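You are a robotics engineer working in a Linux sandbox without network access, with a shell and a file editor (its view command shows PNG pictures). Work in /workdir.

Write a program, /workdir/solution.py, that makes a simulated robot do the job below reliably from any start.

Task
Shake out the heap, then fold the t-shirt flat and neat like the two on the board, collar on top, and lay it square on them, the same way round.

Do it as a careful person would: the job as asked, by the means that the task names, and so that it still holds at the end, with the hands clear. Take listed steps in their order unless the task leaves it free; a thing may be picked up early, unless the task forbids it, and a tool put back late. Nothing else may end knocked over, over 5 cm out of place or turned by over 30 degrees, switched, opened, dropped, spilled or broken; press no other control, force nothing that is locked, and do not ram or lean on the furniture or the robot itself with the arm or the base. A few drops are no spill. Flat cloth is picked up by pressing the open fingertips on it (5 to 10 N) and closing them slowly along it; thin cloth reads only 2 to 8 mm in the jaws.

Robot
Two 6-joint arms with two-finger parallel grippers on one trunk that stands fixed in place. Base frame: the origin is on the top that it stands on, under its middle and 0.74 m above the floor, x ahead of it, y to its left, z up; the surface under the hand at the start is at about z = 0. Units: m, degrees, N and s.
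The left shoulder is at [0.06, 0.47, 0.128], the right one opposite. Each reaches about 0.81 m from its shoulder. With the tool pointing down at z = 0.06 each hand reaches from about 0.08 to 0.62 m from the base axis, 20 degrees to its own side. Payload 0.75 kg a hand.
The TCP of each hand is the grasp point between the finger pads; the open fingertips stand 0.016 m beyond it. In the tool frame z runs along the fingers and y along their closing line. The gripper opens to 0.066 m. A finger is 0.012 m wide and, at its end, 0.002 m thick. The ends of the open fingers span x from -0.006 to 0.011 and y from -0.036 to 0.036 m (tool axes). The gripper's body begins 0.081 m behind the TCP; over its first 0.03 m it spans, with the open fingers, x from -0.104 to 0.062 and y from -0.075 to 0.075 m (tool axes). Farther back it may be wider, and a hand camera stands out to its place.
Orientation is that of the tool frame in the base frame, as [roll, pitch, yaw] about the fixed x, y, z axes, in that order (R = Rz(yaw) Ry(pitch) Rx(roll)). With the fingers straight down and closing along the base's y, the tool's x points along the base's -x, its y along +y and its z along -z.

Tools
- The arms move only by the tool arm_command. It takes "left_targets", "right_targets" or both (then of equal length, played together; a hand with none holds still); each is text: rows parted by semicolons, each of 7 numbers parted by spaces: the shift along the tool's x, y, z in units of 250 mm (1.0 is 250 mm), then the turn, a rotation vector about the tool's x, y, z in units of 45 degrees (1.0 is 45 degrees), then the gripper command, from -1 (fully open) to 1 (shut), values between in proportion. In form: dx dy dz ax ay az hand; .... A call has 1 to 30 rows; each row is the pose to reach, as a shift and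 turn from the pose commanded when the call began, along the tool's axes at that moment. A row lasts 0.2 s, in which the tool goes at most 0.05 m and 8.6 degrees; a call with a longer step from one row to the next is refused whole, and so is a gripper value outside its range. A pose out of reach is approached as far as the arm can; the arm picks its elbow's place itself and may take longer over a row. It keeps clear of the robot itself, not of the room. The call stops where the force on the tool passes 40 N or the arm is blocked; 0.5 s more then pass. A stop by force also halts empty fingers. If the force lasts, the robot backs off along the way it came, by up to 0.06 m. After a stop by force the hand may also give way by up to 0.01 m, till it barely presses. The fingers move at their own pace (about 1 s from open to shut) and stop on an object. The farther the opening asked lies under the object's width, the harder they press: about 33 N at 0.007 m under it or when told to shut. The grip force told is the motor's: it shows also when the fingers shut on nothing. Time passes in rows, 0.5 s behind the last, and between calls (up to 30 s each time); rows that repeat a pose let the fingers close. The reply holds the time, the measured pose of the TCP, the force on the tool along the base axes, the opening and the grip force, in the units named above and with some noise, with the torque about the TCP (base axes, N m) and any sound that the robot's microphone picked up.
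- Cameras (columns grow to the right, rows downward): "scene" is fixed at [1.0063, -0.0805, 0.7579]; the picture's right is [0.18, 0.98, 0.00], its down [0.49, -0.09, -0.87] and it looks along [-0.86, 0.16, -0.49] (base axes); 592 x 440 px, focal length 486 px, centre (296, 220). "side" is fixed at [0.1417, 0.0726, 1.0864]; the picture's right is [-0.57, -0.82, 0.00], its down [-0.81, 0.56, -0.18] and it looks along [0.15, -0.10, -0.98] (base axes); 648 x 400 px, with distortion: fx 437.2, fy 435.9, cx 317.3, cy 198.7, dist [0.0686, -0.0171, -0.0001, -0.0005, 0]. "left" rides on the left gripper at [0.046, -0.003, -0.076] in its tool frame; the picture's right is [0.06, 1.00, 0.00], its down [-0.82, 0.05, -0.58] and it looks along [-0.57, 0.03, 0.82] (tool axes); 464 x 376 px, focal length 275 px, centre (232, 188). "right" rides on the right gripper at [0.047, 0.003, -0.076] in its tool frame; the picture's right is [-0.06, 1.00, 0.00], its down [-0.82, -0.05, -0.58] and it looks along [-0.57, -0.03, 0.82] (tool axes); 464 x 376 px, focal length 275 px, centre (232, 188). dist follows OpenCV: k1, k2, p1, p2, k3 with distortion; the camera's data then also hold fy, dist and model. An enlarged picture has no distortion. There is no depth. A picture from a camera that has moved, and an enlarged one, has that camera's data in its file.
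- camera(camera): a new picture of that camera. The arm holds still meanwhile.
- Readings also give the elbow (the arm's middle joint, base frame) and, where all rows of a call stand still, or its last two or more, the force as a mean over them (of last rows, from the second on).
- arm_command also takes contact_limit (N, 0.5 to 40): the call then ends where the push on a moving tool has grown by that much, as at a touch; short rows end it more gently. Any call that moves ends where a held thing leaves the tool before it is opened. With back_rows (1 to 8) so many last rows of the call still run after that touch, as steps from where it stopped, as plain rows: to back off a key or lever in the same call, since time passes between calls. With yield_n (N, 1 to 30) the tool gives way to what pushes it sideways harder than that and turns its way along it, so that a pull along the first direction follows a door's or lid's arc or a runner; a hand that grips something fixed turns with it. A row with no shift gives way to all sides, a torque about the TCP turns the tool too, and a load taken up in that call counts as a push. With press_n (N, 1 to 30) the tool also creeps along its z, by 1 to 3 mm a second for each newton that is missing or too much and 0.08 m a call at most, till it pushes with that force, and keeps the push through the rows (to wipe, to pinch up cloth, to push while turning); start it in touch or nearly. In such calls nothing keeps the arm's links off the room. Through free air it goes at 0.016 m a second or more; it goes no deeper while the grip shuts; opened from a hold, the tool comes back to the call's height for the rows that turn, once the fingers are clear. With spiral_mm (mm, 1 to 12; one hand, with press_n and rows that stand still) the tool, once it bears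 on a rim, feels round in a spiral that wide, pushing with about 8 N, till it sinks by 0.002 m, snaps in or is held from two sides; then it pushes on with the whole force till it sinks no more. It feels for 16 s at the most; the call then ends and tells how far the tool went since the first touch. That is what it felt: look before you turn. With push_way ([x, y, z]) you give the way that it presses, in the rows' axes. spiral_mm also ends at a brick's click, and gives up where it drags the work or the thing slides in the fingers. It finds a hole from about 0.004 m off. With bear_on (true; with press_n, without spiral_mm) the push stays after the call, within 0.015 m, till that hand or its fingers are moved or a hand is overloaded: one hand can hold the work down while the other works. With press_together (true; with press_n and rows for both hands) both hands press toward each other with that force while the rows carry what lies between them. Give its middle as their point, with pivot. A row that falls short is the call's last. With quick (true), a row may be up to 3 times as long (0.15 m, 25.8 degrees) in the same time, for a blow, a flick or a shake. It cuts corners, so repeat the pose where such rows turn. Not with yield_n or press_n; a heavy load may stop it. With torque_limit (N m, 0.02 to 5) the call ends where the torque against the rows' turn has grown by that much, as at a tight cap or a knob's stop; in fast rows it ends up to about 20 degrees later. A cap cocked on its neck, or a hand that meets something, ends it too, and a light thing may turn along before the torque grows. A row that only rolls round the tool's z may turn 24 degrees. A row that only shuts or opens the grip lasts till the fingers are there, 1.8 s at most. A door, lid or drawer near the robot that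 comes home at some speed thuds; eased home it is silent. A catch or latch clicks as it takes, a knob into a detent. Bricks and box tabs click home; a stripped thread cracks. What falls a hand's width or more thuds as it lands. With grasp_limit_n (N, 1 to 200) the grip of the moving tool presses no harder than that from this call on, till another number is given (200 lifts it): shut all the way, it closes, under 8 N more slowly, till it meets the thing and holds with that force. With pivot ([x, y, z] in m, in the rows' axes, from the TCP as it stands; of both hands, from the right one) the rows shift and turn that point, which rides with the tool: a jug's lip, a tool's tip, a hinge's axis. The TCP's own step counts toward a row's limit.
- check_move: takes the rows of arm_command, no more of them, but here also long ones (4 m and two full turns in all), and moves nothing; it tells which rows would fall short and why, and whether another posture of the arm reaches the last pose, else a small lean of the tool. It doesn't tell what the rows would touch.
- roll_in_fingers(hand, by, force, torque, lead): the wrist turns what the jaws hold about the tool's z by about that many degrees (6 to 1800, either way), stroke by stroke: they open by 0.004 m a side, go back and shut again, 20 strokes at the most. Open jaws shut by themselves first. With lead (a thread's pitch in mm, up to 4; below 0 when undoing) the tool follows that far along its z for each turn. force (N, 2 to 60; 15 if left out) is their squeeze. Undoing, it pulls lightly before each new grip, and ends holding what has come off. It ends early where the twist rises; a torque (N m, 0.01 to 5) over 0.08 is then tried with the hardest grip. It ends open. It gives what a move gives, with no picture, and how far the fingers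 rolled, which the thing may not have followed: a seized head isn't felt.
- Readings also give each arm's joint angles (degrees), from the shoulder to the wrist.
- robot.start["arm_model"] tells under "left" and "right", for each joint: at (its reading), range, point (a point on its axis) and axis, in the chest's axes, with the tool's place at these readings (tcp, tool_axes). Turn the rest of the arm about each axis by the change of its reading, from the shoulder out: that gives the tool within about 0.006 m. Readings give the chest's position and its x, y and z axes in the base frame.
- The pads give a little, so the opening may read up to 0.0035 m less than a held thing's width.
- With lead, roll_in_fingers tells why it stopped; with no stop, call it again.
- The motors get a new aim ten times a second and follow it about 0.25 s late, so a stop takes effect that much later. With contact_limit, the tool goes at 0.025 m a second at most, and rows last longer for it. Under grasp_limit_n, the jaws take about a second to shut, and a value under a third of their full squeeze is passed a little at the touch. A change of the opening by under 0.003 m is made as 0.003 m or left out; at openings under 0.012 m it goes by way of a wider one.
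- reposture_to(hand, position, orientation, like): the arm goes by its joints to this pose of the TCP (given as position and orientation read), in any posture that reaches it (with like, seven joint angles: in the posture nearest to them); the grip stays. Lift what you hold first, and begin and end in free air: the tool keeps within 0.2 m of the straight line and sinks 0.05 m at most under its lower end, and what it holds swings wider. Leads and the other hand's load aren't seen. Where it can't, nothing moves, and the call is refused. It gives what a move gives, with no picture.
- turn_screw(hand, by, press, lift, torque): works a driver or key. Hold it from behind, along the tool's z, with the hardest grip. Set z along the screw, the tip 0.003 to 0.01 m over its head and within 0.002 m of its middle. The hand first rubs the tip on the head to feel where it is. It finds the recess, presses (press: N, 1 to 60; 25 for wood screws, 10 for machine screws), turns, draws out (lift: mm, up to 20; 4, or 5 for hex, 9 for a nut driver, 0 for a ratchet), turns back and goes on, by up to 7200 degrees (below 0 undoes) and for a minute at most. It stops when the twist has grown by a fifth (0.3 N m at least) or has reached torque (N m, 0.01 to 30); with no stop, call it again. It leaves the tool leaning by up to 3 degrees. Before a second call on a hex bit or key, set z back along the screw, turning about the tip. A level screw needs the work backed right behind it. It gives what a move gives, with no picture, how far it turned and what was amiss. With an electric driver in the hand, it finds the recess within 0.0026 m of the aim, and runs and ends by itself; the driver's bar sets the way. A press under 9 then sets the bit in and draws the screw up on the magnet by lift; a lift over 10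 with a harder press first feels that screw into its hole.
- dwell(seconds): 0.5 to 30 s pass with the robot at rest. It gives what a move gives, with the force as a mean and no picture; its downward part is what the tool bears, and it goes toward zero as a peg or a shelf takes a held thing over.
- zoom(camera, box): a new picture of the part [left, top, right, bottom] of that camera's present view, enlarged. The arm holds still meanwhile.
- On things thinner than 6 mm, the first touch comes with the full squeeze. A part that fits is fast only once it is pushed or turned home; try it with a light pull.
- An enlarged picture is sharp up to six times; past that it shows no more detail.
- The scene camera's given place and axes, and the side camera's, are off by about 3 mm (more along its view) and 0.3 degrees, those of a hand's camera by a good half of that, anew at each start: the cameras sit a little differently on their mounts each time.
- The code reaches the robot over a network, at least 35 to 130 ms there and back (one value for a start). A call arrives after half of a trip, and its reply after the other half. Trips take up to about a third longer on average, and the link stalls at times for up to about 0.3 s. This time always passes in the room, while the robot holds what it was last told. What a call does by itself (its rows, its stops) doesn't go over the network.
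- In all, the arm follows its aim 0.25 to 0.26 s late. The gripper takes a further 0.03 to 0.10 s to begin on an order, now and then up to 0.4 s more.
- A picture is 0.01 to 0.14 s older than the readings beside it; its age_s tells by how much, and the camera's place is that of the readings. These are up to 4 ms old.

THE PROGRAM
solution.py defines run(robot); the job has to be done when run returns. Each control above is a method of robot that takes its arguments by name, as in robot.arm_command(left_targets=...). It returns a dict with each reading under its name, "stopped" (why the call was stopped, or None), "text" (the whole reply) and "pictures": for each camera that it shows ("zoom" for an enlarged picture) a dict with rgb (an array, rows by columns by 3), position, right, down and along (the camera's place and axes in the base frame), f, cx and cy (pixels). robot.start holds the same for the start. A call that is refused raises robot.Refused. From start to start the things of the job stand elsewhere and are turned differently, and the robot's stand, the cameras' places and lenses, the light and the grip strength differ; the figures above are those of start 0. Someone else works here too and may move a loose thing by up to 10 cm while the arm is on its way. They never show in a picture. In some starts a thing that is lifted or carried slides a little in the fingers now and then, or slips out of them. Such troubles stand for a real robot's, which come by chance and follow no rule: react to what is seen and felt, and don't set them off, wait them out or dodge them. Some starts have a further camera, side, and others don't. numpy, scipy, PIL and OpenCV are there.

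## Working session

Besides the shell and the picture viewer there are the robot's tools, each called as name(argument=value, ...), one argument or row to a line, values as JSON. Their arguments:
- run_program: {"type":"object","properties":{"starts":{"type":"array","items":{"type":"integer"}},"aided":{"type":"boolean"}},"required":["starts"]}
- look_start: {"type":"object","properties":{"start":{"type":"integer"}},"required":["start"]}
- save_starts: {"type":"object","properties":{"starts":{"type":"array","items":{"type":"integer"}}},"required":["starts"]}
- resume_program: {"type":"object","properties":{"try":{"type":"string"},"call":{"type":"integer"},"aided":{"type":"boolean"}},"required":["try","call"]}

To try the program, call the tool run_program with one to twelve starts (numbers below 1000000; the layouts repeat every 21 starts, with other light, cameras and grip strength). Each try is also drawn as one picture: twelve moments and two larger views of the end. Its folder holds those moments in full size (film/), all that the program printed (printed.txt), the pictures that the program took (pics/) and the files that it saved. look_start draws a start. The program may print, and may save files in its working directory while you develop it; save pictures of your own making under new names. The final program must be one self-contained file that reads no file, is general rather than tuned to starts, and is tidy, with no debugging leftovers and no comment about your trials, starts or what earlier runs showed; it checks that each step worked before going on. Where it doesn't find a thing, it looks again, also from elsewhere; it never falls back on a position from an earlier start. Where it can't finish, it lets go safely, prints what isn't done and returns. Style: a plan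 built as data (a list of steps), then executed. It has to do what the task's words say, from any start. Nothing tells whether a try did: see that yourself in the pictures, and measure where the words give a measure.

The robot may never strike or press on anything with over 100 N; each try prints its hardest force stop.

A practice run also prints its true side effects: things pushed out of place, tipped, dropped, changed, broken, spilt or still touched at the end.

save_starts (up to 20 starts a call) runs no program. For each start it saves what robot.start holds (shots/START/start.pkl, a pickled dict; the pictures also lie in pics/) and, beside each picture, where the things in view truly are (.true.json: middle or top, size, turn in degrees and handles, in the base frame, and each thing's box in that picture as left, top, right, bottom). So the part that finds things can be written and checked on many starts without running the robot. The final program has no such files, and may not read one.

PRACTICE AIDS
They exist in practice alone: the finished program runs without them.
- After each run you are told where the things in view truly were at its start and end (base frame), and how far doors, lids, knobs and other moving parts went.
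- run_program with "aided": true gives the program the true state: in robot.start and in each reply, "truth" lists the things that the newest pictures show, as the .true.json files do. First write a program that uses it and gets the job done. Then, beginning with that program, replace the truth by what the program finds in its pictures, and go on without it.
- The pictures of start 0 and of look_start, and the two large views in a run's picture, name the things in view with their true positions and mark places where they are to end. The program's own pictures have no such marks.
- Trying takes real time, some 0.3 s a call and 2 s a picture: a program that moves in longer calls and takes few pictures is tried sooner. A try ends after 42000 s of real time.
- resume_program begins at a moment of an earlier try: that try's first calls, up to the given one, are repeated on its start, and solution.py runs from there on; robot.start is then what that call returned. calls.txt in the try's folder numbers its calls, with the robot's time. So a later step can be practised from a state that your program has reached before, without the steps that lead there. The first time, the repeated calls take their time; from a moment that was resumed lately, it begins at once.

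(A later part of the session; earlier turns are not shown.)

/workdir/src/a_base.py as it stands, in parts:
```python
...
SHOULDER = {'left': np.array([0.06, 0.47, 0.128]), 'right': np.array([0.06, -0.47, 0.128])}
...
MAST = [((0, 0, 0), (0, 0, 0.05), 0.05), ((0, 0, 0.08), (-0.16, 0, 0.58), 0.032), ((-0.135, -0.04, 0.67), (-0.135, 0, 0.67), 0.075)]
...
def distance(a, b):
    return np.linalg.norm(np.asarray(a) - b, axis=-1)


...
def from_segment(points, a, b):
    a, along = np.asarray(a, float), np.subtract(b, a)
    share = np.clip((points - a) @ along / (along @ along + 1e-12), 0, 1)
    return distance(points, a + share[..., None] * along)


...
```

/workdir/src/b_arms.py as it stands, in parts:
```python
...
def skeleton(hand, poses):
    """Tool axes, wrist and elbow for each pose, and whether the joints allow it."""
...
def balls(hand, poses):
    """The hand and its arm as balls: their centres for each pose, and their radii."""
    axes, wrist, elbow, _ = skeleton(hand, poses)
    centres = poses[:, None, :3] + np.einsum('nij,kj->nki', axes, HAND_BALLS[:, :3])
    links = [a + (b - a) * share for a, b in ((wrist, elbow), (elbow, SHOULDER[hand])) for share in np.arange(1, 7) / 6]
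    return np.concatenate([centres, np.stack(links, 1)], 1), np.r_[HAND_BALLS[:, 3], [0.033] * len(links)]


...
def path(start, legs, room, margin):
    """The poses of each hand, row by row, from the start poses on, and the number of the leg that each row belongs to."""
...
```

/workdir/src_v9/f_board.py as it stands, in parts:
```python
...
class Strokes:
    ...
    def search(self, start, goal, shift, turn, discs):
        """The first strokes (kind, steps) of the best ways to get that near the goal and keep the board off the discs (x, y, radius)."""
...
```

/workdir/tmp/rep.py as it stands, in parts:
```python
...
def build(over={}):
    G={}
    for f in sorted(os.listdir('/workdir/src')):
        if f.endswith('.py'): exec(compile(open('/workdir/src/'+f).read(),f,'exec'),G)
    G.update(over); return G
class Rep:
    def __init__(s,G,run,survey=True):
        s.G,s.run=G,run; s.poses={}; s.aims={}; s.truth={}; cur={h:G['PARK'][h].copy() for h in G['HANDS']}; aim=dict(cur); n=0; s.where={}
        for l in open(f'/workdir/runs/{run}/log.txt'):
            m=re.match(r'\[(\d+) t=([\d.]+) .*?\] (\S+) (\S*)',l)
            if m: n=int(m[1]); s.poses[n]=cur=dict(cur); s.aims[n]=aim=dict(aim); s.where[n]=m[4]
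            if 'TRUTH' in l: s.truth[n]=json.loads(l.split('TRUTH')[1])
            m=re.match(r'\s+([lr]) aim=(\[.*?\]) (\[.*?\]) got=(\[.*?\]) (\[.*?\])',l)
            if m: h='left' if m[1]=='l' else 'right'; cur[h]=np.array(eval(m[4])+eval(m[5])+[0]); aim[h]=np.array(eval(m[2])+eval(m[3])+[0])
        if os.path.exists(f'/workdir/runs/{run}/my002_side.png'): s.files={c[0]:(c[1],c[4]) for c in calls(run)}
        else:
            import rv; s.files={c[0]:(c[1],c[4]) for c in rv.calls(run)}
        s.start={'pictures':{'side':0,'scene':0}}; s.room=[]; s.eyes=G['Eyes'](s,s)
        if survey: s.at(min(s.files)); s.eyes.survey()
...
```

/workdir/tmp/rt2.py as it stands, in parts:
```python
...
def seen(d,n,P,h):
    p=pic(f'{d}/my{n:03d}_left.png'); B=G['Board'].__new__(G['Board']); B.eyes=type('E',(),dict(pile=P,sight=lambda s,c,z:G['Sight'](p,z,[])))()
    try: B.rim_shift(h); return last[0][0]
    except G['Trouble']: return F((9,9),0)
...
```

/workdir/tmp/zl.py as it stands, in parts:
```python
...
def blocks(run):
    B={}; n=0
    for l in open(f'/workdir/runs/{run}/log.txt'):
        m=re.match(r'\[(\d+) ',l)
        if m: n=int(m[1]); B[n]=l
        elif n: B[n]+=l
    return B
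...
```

View /workdir/tmp/o.png

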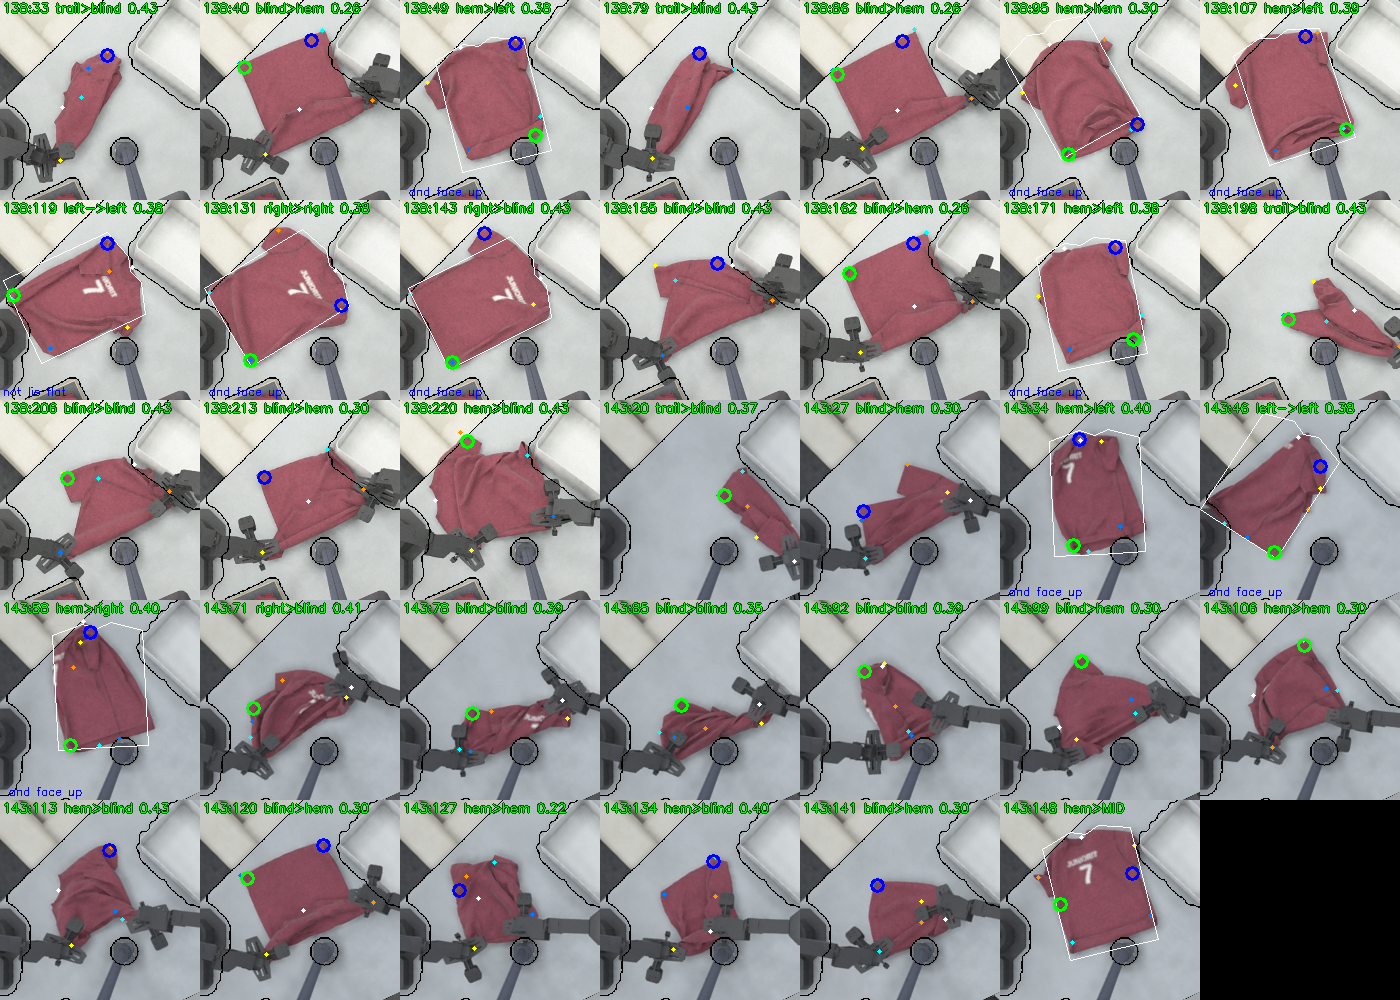

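```bash
cd /workdir/tmp; cat > sp.py <<'EOF'
"""sp.py RUN..: each spread episode: duration and lays, by layout"""
import re,glob,sys,os,numpy as np
rows=[]
for r in sys.argv[1:]:
  for d in sorted(glob.glob(f'/workdir/runs/{r}_start*')):
    L=open(d+'/log.txt').read(); s=int(d.split('start')[1]); m=re.search(r"START (\{'name': 'shirt tub.*)",L); tub=eval(m[1]) if m else None
    if tub:
        a=np.radians(tub['yaw']); R=np.array([[np.cos(a),-np.sin(a)],[np.sin(a),np.cos(a)]]); cs=np.array([(x,y) for x in(-.155,.155) for y in(-.1175,.1175)])@R.T+tub['centre'][:2]; c=cs[np.argmax(cs[:,1])]; gap=(.62-c.sum())/2**.5
    t0=None; lays=''; eps=[]
    for l in L.splitlines():
        m=re.match(r'== (.*) t=(\d+)',l)
        if m:
            if m[1].startswith('shake') and t0 is None: t0=int(m[2]); lays=''
            elif m[1].startswith('shake'): lays+='|'
            if m[1].startswith('fold the shirt across') and t0 is not None: eps.append(f'{int(m[2])-t0}s {lays}'); t0=None
        m=re.search(r'LAY n=\d+ t=\d+ (\w+) \((?:np.float64\()?([\d.]+)',l)
        if m: lays+=m[1][0] if not(m[1]=='hem' and float(m[2])<.28) else 'i'
    if t0 is not None: eps.append('OPEN '+lays)
    rows.append((round(gap,3) if tub else 0,s%21,f'{r}/{s}',c.round(2) if tub else '',eps))
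rows.sort(key=lambda r:r[:2]); last=None
for g,l,n,c,e in rows:
    if l!=last: print(f'\nL{l} gap {g} corner {c}:',end=' '); last=l
    print(n[1:],*e,end='; ')
EOF
python sp.py 019 023 026 027
```

```text
L1 gap 0.149 corner [ 0.5  -0.09]: 23/85 126s bbhrh OPEN |||||||||||||||||||; 27/127 137s bbhbbh 64s bh 66s bh 71s bh; 
L2 gap 0.152 corner [ 0.5  -0.09]: 19/65 425s bhrlllhbhbbbhll|bh; 23/86 97s bbbh; 
L14 gap 0.155 corner [ 0.49 -0.09]: 19/77 86s bbh; 26/119 91s bbh; 27/140 95s bbh; 
L13 gap 0.156 corner [ 0.52 -0.12]: 23/97 217s bhb|bbbirl OPEN ||||||||||||||||||; 26/118 83s bhl; 
L0 gap 0.16 corner [ 0.48 -0.09]: 26/105 127s blbhl; 27/126 156s bhlhrl; 
L15 gap 0.161 corner [ 0.52 -0.13]: 19/78 82s bbh 145s bhbbbhl; 23/99 106s bbhl; 
L16 gap 0.177 corner [ 0.44 -0.07]: 23/100 102s bhl 78s bbh; 
L8 gap 0.179 corner [ 0.44 -0.08]: 19/71 91s bbh 288s bhbbhllllbbbh; 26/113 158s bhbbbhl; 
L19 gap 0.194 corner [ 0.39 -0.05]: 23/103 294s bhlrh|bbbbilh; 27/145 177s blrhrl; 
L10 gap 0.197 corner [ 0.38 -0.04]: 23/94 94s bhl; 26/115 111s bbbh; 27/136 OPEN bbbhrbbbirrbbi|bbb; 
L9 gap 0.198 corner [ 0.41 -0.07]: 19/72 245s bbbbbb|bbbh 119s |bbbh; 
L18 gap 0.198 corner [ 0.38 -0.04]: 19/81 99s bbbh 96s |bhl; 23/102 285s bbhlhbhl|brl; 27/144 264s bbhlrrbbbbbh; 
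L9 gap 0.2 corner [ 0.41 -0.07]: 23/93 221s bhlrrhlh OPEN ; 
L5 gap 0.201 corner [ 0.39 -0.05]: 23/89 154s |bbhlrl; 27/131 134s bbbhl; 
L12 gap 0.202 corner [ 0.36 -0.03]: 23/96 110s |bbl; 
L17 gap 0.203 corner [ 0.38 -0.05]: 19/80 147s bbhrl; 23/101 220s bbbi|bbilrl OPEN ; 26/122 245s bbb|b||bbibbh; 27/143 315s bhlhrbbbbhhbiibh; 
L12 gap 0.204 corner [ 0.36 -0.03]: 19/75 OPEN bbbbbb|bbbbbhbbhbbbbbbb|bbbb; 27/138 OPEN |bil|bihlrrbbi|bbh; 
L20 gap 0.204 corner [ 0.4  -0.07]: 26/125 148s bbbbbhl OPEN bbbh; 
L7 gap 0.228 corner [ 0.38 -0.08]: 19/70 92s bhl 153s bbbbhl; 26/112 153s bbhlrh; 
L3 gap 0.234 corner [ 0.42 -0.13]: 26/108 89s bbh 124s bbbbbh; 27/129 147s bhlhrl; 
L11 gap 0.236 corner [ 0.37 -0.08]: 19/74 90s bbh 192s bbbbhlbbh 76s bbh; 26/116 197s bhrhrl; 
L4 gap 0.243 corner [ 0.39 -0.11]: 19/67 157s bbhlll; 26/109 142s bbhlrh; 27/130 OPEN ||||||||||||||||||||; 
L6 gap 0.251 corner [ 0.4  -0.14]: 19/69 109s bhll; 26/111 94s bhl; 27/132 118s bbbbh; 
```

```bash
cd /workdir; for n in 59 177; do :; done; awk '/^\[(5[6-9]|60) /,/^\[61 /' runs/027_start138/log.txt | grep -v "TRUTH" | cut -c1-330 | head -24; echo ....; awk '/^\[17[3-6] /,/TROUBLE/' runs/027_start138/log.txt | grep -v "TRUTH" | cut -c1-300 | tail -12
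```

```text
[56 t=93.0 w=1108 cpu=0.00] camera has_moved/look/sight camera=side
[57 t=93.0 w=1110 cpu=0.05] camera has_moved/look/sight camera=scene
[58 t=100.2 w=1186 cpu=0.10] arm_command pinch/pinch/play left_targets=7 right_targets=7 press_n=7
     l p=[0.0615, -0.0363, 0.012] o=[179.8, -18.4, 164.6] F=[2.4, 1.8, 10.6] op=0.0065 gf=4.8 q=[83, 43, 0, 68, 17, 77, 63]
     r p=[0.402, 0.0352, 0.0162] o=[179.9, -36.0, -16.0] F=[3.7, 7.2, 10.5] op=0.0081 gf=5.6 q=[67, 60, 0, 40, -37, 78, -90]
     TEXT left joints allow a turn about the tool's z of: [30.0, 0.0] | right joints allow a turn about the tool's z of: [260.0, -80.0]
     l aim=[0.054, -0.036, 0.01] [-5.0, 17.0, -74.0] got=[0.057, -0.035, -0.003] [-5.0, 18.0, -74.0]
     r aim=[0.398, 0.038, 0.01] [13.0, 34.0, -112.0] got=[0.411, 0.033, 0.003] [13.0, 34.0, -113.0]
  LAY n=58 t=100 left (0.378, 0.33, -1)
[59 t=101.1 w=1198 cpu=0.15] arm_command lay/hoist/play left_targets=16 right_targets=16 quick=True
     l p=[0.0616, -0.0361, 0.012] o=[179.7, -18.4, 164.7] F=[1.6, -1.0, 6.7] op=0.0065 gf=4.3 q=[83, 43, 0, 68, 17, 77, 63]
     r p=[0.3958, 0.0342, 0.0155] o=[-175.8, -44.7, -21.0] F=[4.6, 9.7, 1.8] op=0.0075 gf=3.5 q=[70, 58, 0, 47, -46, 76, -79]
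     TEXT left hand out of reach, approached as far as the arm can: row 1 (row 1: the arm would meet the robot's body; short by 0.013 m and 1.0 degrees) | left joints allow a turn about the tool's z of: [30.0, 0.0] | right joints allow a turn about the tool's z of: [250.0, -90.0]
     l aim=[-0.089, 0.229, 0.47] [54.0, 0.0, -36.0] got=[0.057, -0.035, -0.003] [-5.0, 18.0, -74.0]
     r aim=[0.106, -0.095, 0.47] [54.0, 0.0, -15.0] got=[0.407, 0.031, 0.004] [18.0, 42.0, -112.0]
[60 t=102.5 w=1213 cpu=0.09] arm_command lay/hoist/play left_targets=17 right_targets=17 quick=True
     l p=[0.0616, -0.036, 0.0122] o=[179.6, -18.3, 164.7] F=[0.8, -1.7, 6.3] op=0.0062 gf=4.2 q=[83, 43, 0, 68, 17, 77, 63]
     r p=[0.3934, 0.0311, 0.0359] o=[-175.7, -47.1, -22.0] F=[4.1, 10.5, -1.4] op=0.0044 gf=31.1 q=[70, 57, 0, 47, -48, 78, -78]
     TEXT left hand out of reach, approached as far as the arm can: row 1 (row 1: the arm would meet the robot's body; short by 0.037 m and 4.0 degrees) | left joints allow a turn about the tool's z of: [30.0, 0.0] | right joints allow a turn about the tool's z of: [250.0, -90.0]
     l aim=[-0.089, 0.229, 0.47] [54.0, 0.0, -36.0] got=[0.057, -0.035, -0.003] [-5.0, 18.0, -74.0]
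     r aim=[0.106, -0.095, 0.47] [54.0, 0.0, -15.0] got=[0.405, 0.028, 0.025] [19.0, 44.0, -112.0]
[61 t=104.0 w=1233 cpu=0.21] arm_command lay/hoist/play left_targets=27 right_targets=27 quick=True
....
     l aim=[0.31, 0.52, 0.28] [0.0, 0.0, 0.0] got=[0.31, 0.522, 0.269] [-1.0, -0.0, 0.0]
     r aim=[0.27, -0.48, 0.28] [0.0, 0.0, 0.0] got=[0.268, -0.477, 0.276] [-2.0, 0.0, 1.0]
[174 t=324.4 w=3459 cpu=0.00] camera find_shirt/look/sight camera=side
[175 t=324.4 w=3460 cpu=0.04] camera find_shirt/look/sight camera=scene
  SHIRT n=175 o=[0.203, 0.125] a=10.0 up=False shown=1.09 lack=0.09 cov=0.89 stray=0.00 open=True
  MIDDLE the shirt does not lie open and face up
  CHOICE next_lay [(-4.1, 'by_side:1,0'), (-3.9, 'by_side:1,0.04'), (-3.8, 'by_side:1,0.08'), (-3.2, 'by_side:-1,0.08')] ['by_side:-1,0 or the hands', 'by_side:-1,0.04 or the hands']
[176 t=328.1 w=3486 cpu=0.66] arm_command pinch/pinch/play left_targets=10 right_targets=10 quick=True STOP=stopped in row 10 (left hand): the arm was blocked (arm near the robot's body); the commanded pose is now the measured one
     l p=[0.0486, -0.0282, 0.1077] o=[178.6, -19.3, 145.1] F=[-0.2, 0.8, -3.1] op=0.0359 gf=0.0 q=[86, 41, 0, 52, 14, 100, 51]
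     r p=[0.3701, 0.0289, 0.0999] o=[-172.9, -27.5, -23.2] F=[4.8, 11.2, 0.4] op=0.0359 gf=0.1 q=[67, 46, 0, 48, -28, 80, -88]
     TEXT left joints allow a turn about the tool's z of: [220.0, -120.0] | right joints allow a turn about the tool's z of: [260.0, -80.0] | stops so far: 1 | stopped in row 10 (left hand): the arm was blocked (arm near the robot's body); the commanded pose is now the measured one
  TROUBLE a move was stopped: stopped in row 10 (left hand): the arm was blocked (arm near the robot's body); the commanded pose is now the measured one spread:1403/pinch:1235/pinch:738/move:342/play:357/w:1603/send:386/soft:1679/require:60
```

```bash
cd /workdir/tmp; cat > mb.py <<'EOF'
from rep import *
from zl import blocks
G=build(); globals().update({k:G[k] for k in G if k[0]!='_' and k not in ('np','cv2','project')})
ok=[]
for d in sorted(glob.glob('/workdir/runs/02[3-9]_start*')+glob.glob('/workdir/runs/019_start*')):
    run=os.path.basename(d); seen=set()
    if not os.path.exists(d+'/log.txt'): continue
    for n,b in blocks(run).items():
        for m in re.finditer(r'\s+([lr]) aim=(\[.*?\]) (\[.*?\]) got=(\[.*?\]) (\[.*?\])',b):
            h='left' if m[1]=='l' else 'right'; p=np.array(eval(m[4])+eval(m[5])+[0])[None]; c,r=balls(h,p)
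            g=[(from_segment(c,a,e)-r-rad)[0] for a,e,rad in MAST]; k=[x.argmin() for x in g]; own=(from_segment(c[:,:10],SHOULDER[h]*[1,1,-1],SHOULDER[h])-r[:10]-.075).min()
            bad=re.search(h+r" hand[^|]*?(meet the robot's body|near the robot's body|blocked)",b)
            key=(h,*p[0,:3].round(2))
            if bad and key not in seen: seen.add(key); print(run[1:].replace('_start','/'),n,h[0],b.split()[5][-22:],p[0,:3].round(3),p[0,3:6].astype(int),'base/pole/head',[f'{x.min()*1000:.0f}@{i}' for x,i in zip(g,k)],'own',round(own*1000),'span',round(float(distance(skeleton(h,p)[1][0],SHOULDER[h]))*1000),bad[1][:4])
            elif not bad: ok.append((g[0].min(),g[1].min(),own,distance(p[0,:2],0) if p[0,2]<.05 else 9))
ok=np.array(ok)*1000
for i in range(4): print(np.sort(ok[:,i])[:40].round().astype(int).tolist())
EOF
python mb.py
```

```text
23/103 77 r lay/hoist/play [-0.029  0.249  0.065] [ 47  -6 -18] base/pole/head ['86@7', '1@11', '349@13'] own 464 span 574 meet
23/103 242 l pat2/pat/play [-0.073  0.12   0.126] [  7  -2 -16] base/pole/head ['95@1', '1@6', '257@9'] own 240 span 408 meet
23/86 146 l from_afar/park/play [-0.041  0.125  0.167] [ -2 -11   2] base/pole/head ['117@1', '-3@6', '213@9'] own 257 span 446 meet
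23/86 147 l from_afar/park/play [-0.042  0.126  0.167] [ -2 -11   2] base/pole/head ['117@1', '-1@6', '213@9'] own 257 span 446 meet
23/94 76 r lay/hoist/play [-0.017  0.258  0.058] [ 46  -6 -16] base/pole/head ['91@11', '5@11', '362@13'] own 473 span 583 meet
23/96 137 l pat2/pat/play [-0.073  0.14   0.125] [ -2   0 -17] base/pole/head ['109@1', '4@6', '250@9'] own 240 span 421 meet
26/112 80 r lay/hoist/play [-0.025  0.195  0.058] [ 33  -6 -18] base/pole/head ['60@7', '9@10', '328@13'] own 455 span 565 meet
26/116 208 l pat2/pat/play [-0.068  0.123  0.12 ] [  7  -2 -15] base/pole/head ['93@1', '3@6', '264@9'] own 234 span 401 meet
27/130 10 r pinch/pinch/play [-0.029 -0.318  0.034] [-11  35 -72] base/pole/head ['233@2', '241@4', '389@14'] own 61 span 256 meet
27/130 21 r pinch/pinch/play [-0.049 -0.322  0.034] [ -9  35 -75] base/pole/head ['249@2', '263@4', '393@14'] own 65 span 258 meet
27/130 54 r pinch/pinch/play [-0.031 -0.32   0.035] [-11  34 -70] base/pole/head ['235@2', '243@4', '391@14'] own 61 span 256 meet
27/136 99 l pinch/pinch/play [ 0.053 -0.035  0.043] [ -6  17 -72] base/pole/head ['2@1', '23@7', '352@13'] own 369 span 544 meet
27/138 59 l lay/hoist/play [ 0.057 -0.035 -0.003] [ -5  18 -74] base/pole/head ['5@1', '15@7', '370@14'] own 366 span 532 meet
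27/138 61 l lay/hoist/play [ 0.053 -0.031  0.015] [ 33  38 -73] base/pole/head ['3@1', '34@2', '382@15'] own 320 span 430 meet
27/145 70 r lay/hoist/play [-0.023  0.265  0.024] [ 46  -7 -13] base/pole/head ['60@11', '-3@11', '387@14'] own 478 span 588 meet
[-1, 5, 7, 8, 9, 9, 9, 10, 10, 10, 11, 11, 12, 12, 17, 18, 19, 19, 20, 20, 20, 21, 21, 21, 22, 22, 22, 22, 24, 24, 24, 24, 24, 25, 25, 25, 25, 25, 26, 26]
[-2, 1, 3, 3, 4, 4, 4, 4, 4, 5, 5, 5, 5, 6, 7, 7, 7, 8, 8, 8, 8, 9, 9, 9, 9, 10, 11, 11, 11, 11, 11, 12, 12, 12, 12, 12, 12, 12, 13, 13]
[22, 26, 30, 36, 38, 38, 38, 39, 39, 41, 44, 46, 46, 46, 48, 49, 50, 50, 51, 51, 51, 51, 51, 52, 53, 53, 54, 55, 55, 55, 56, 56, 57, 57, 57, 57, 58, 58, 58, 58]
[60, 67, 69, 70, 75, 79, 80, 80, 81, 81, 81, 81, 82, 82, 82, 83, 83, 85, 86, 87, 87, 88, 90, 92, 92, 94, 95, 95, 96, 99, 99, 99, 100, 101, 101, 101, 102, 103, 103, 103]
```

```bash
cd /workdir; ls; wc -l src/*
```

```text
dev
hist
pics
runs
shots
sim
solution.py
src
src_v1
src_v3
src_v4
src_v5
src_v6
src_v7
src_v8
src_v9
start0
tmp
  165 src/a_base.py
  222 src/b_arms.py
  159 src/c_eyes.py
  122 src/d_shape.py
  226 src/e_hands.py
  283 src/f_board.py
  379 src/g_job.py
 1556 total
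```

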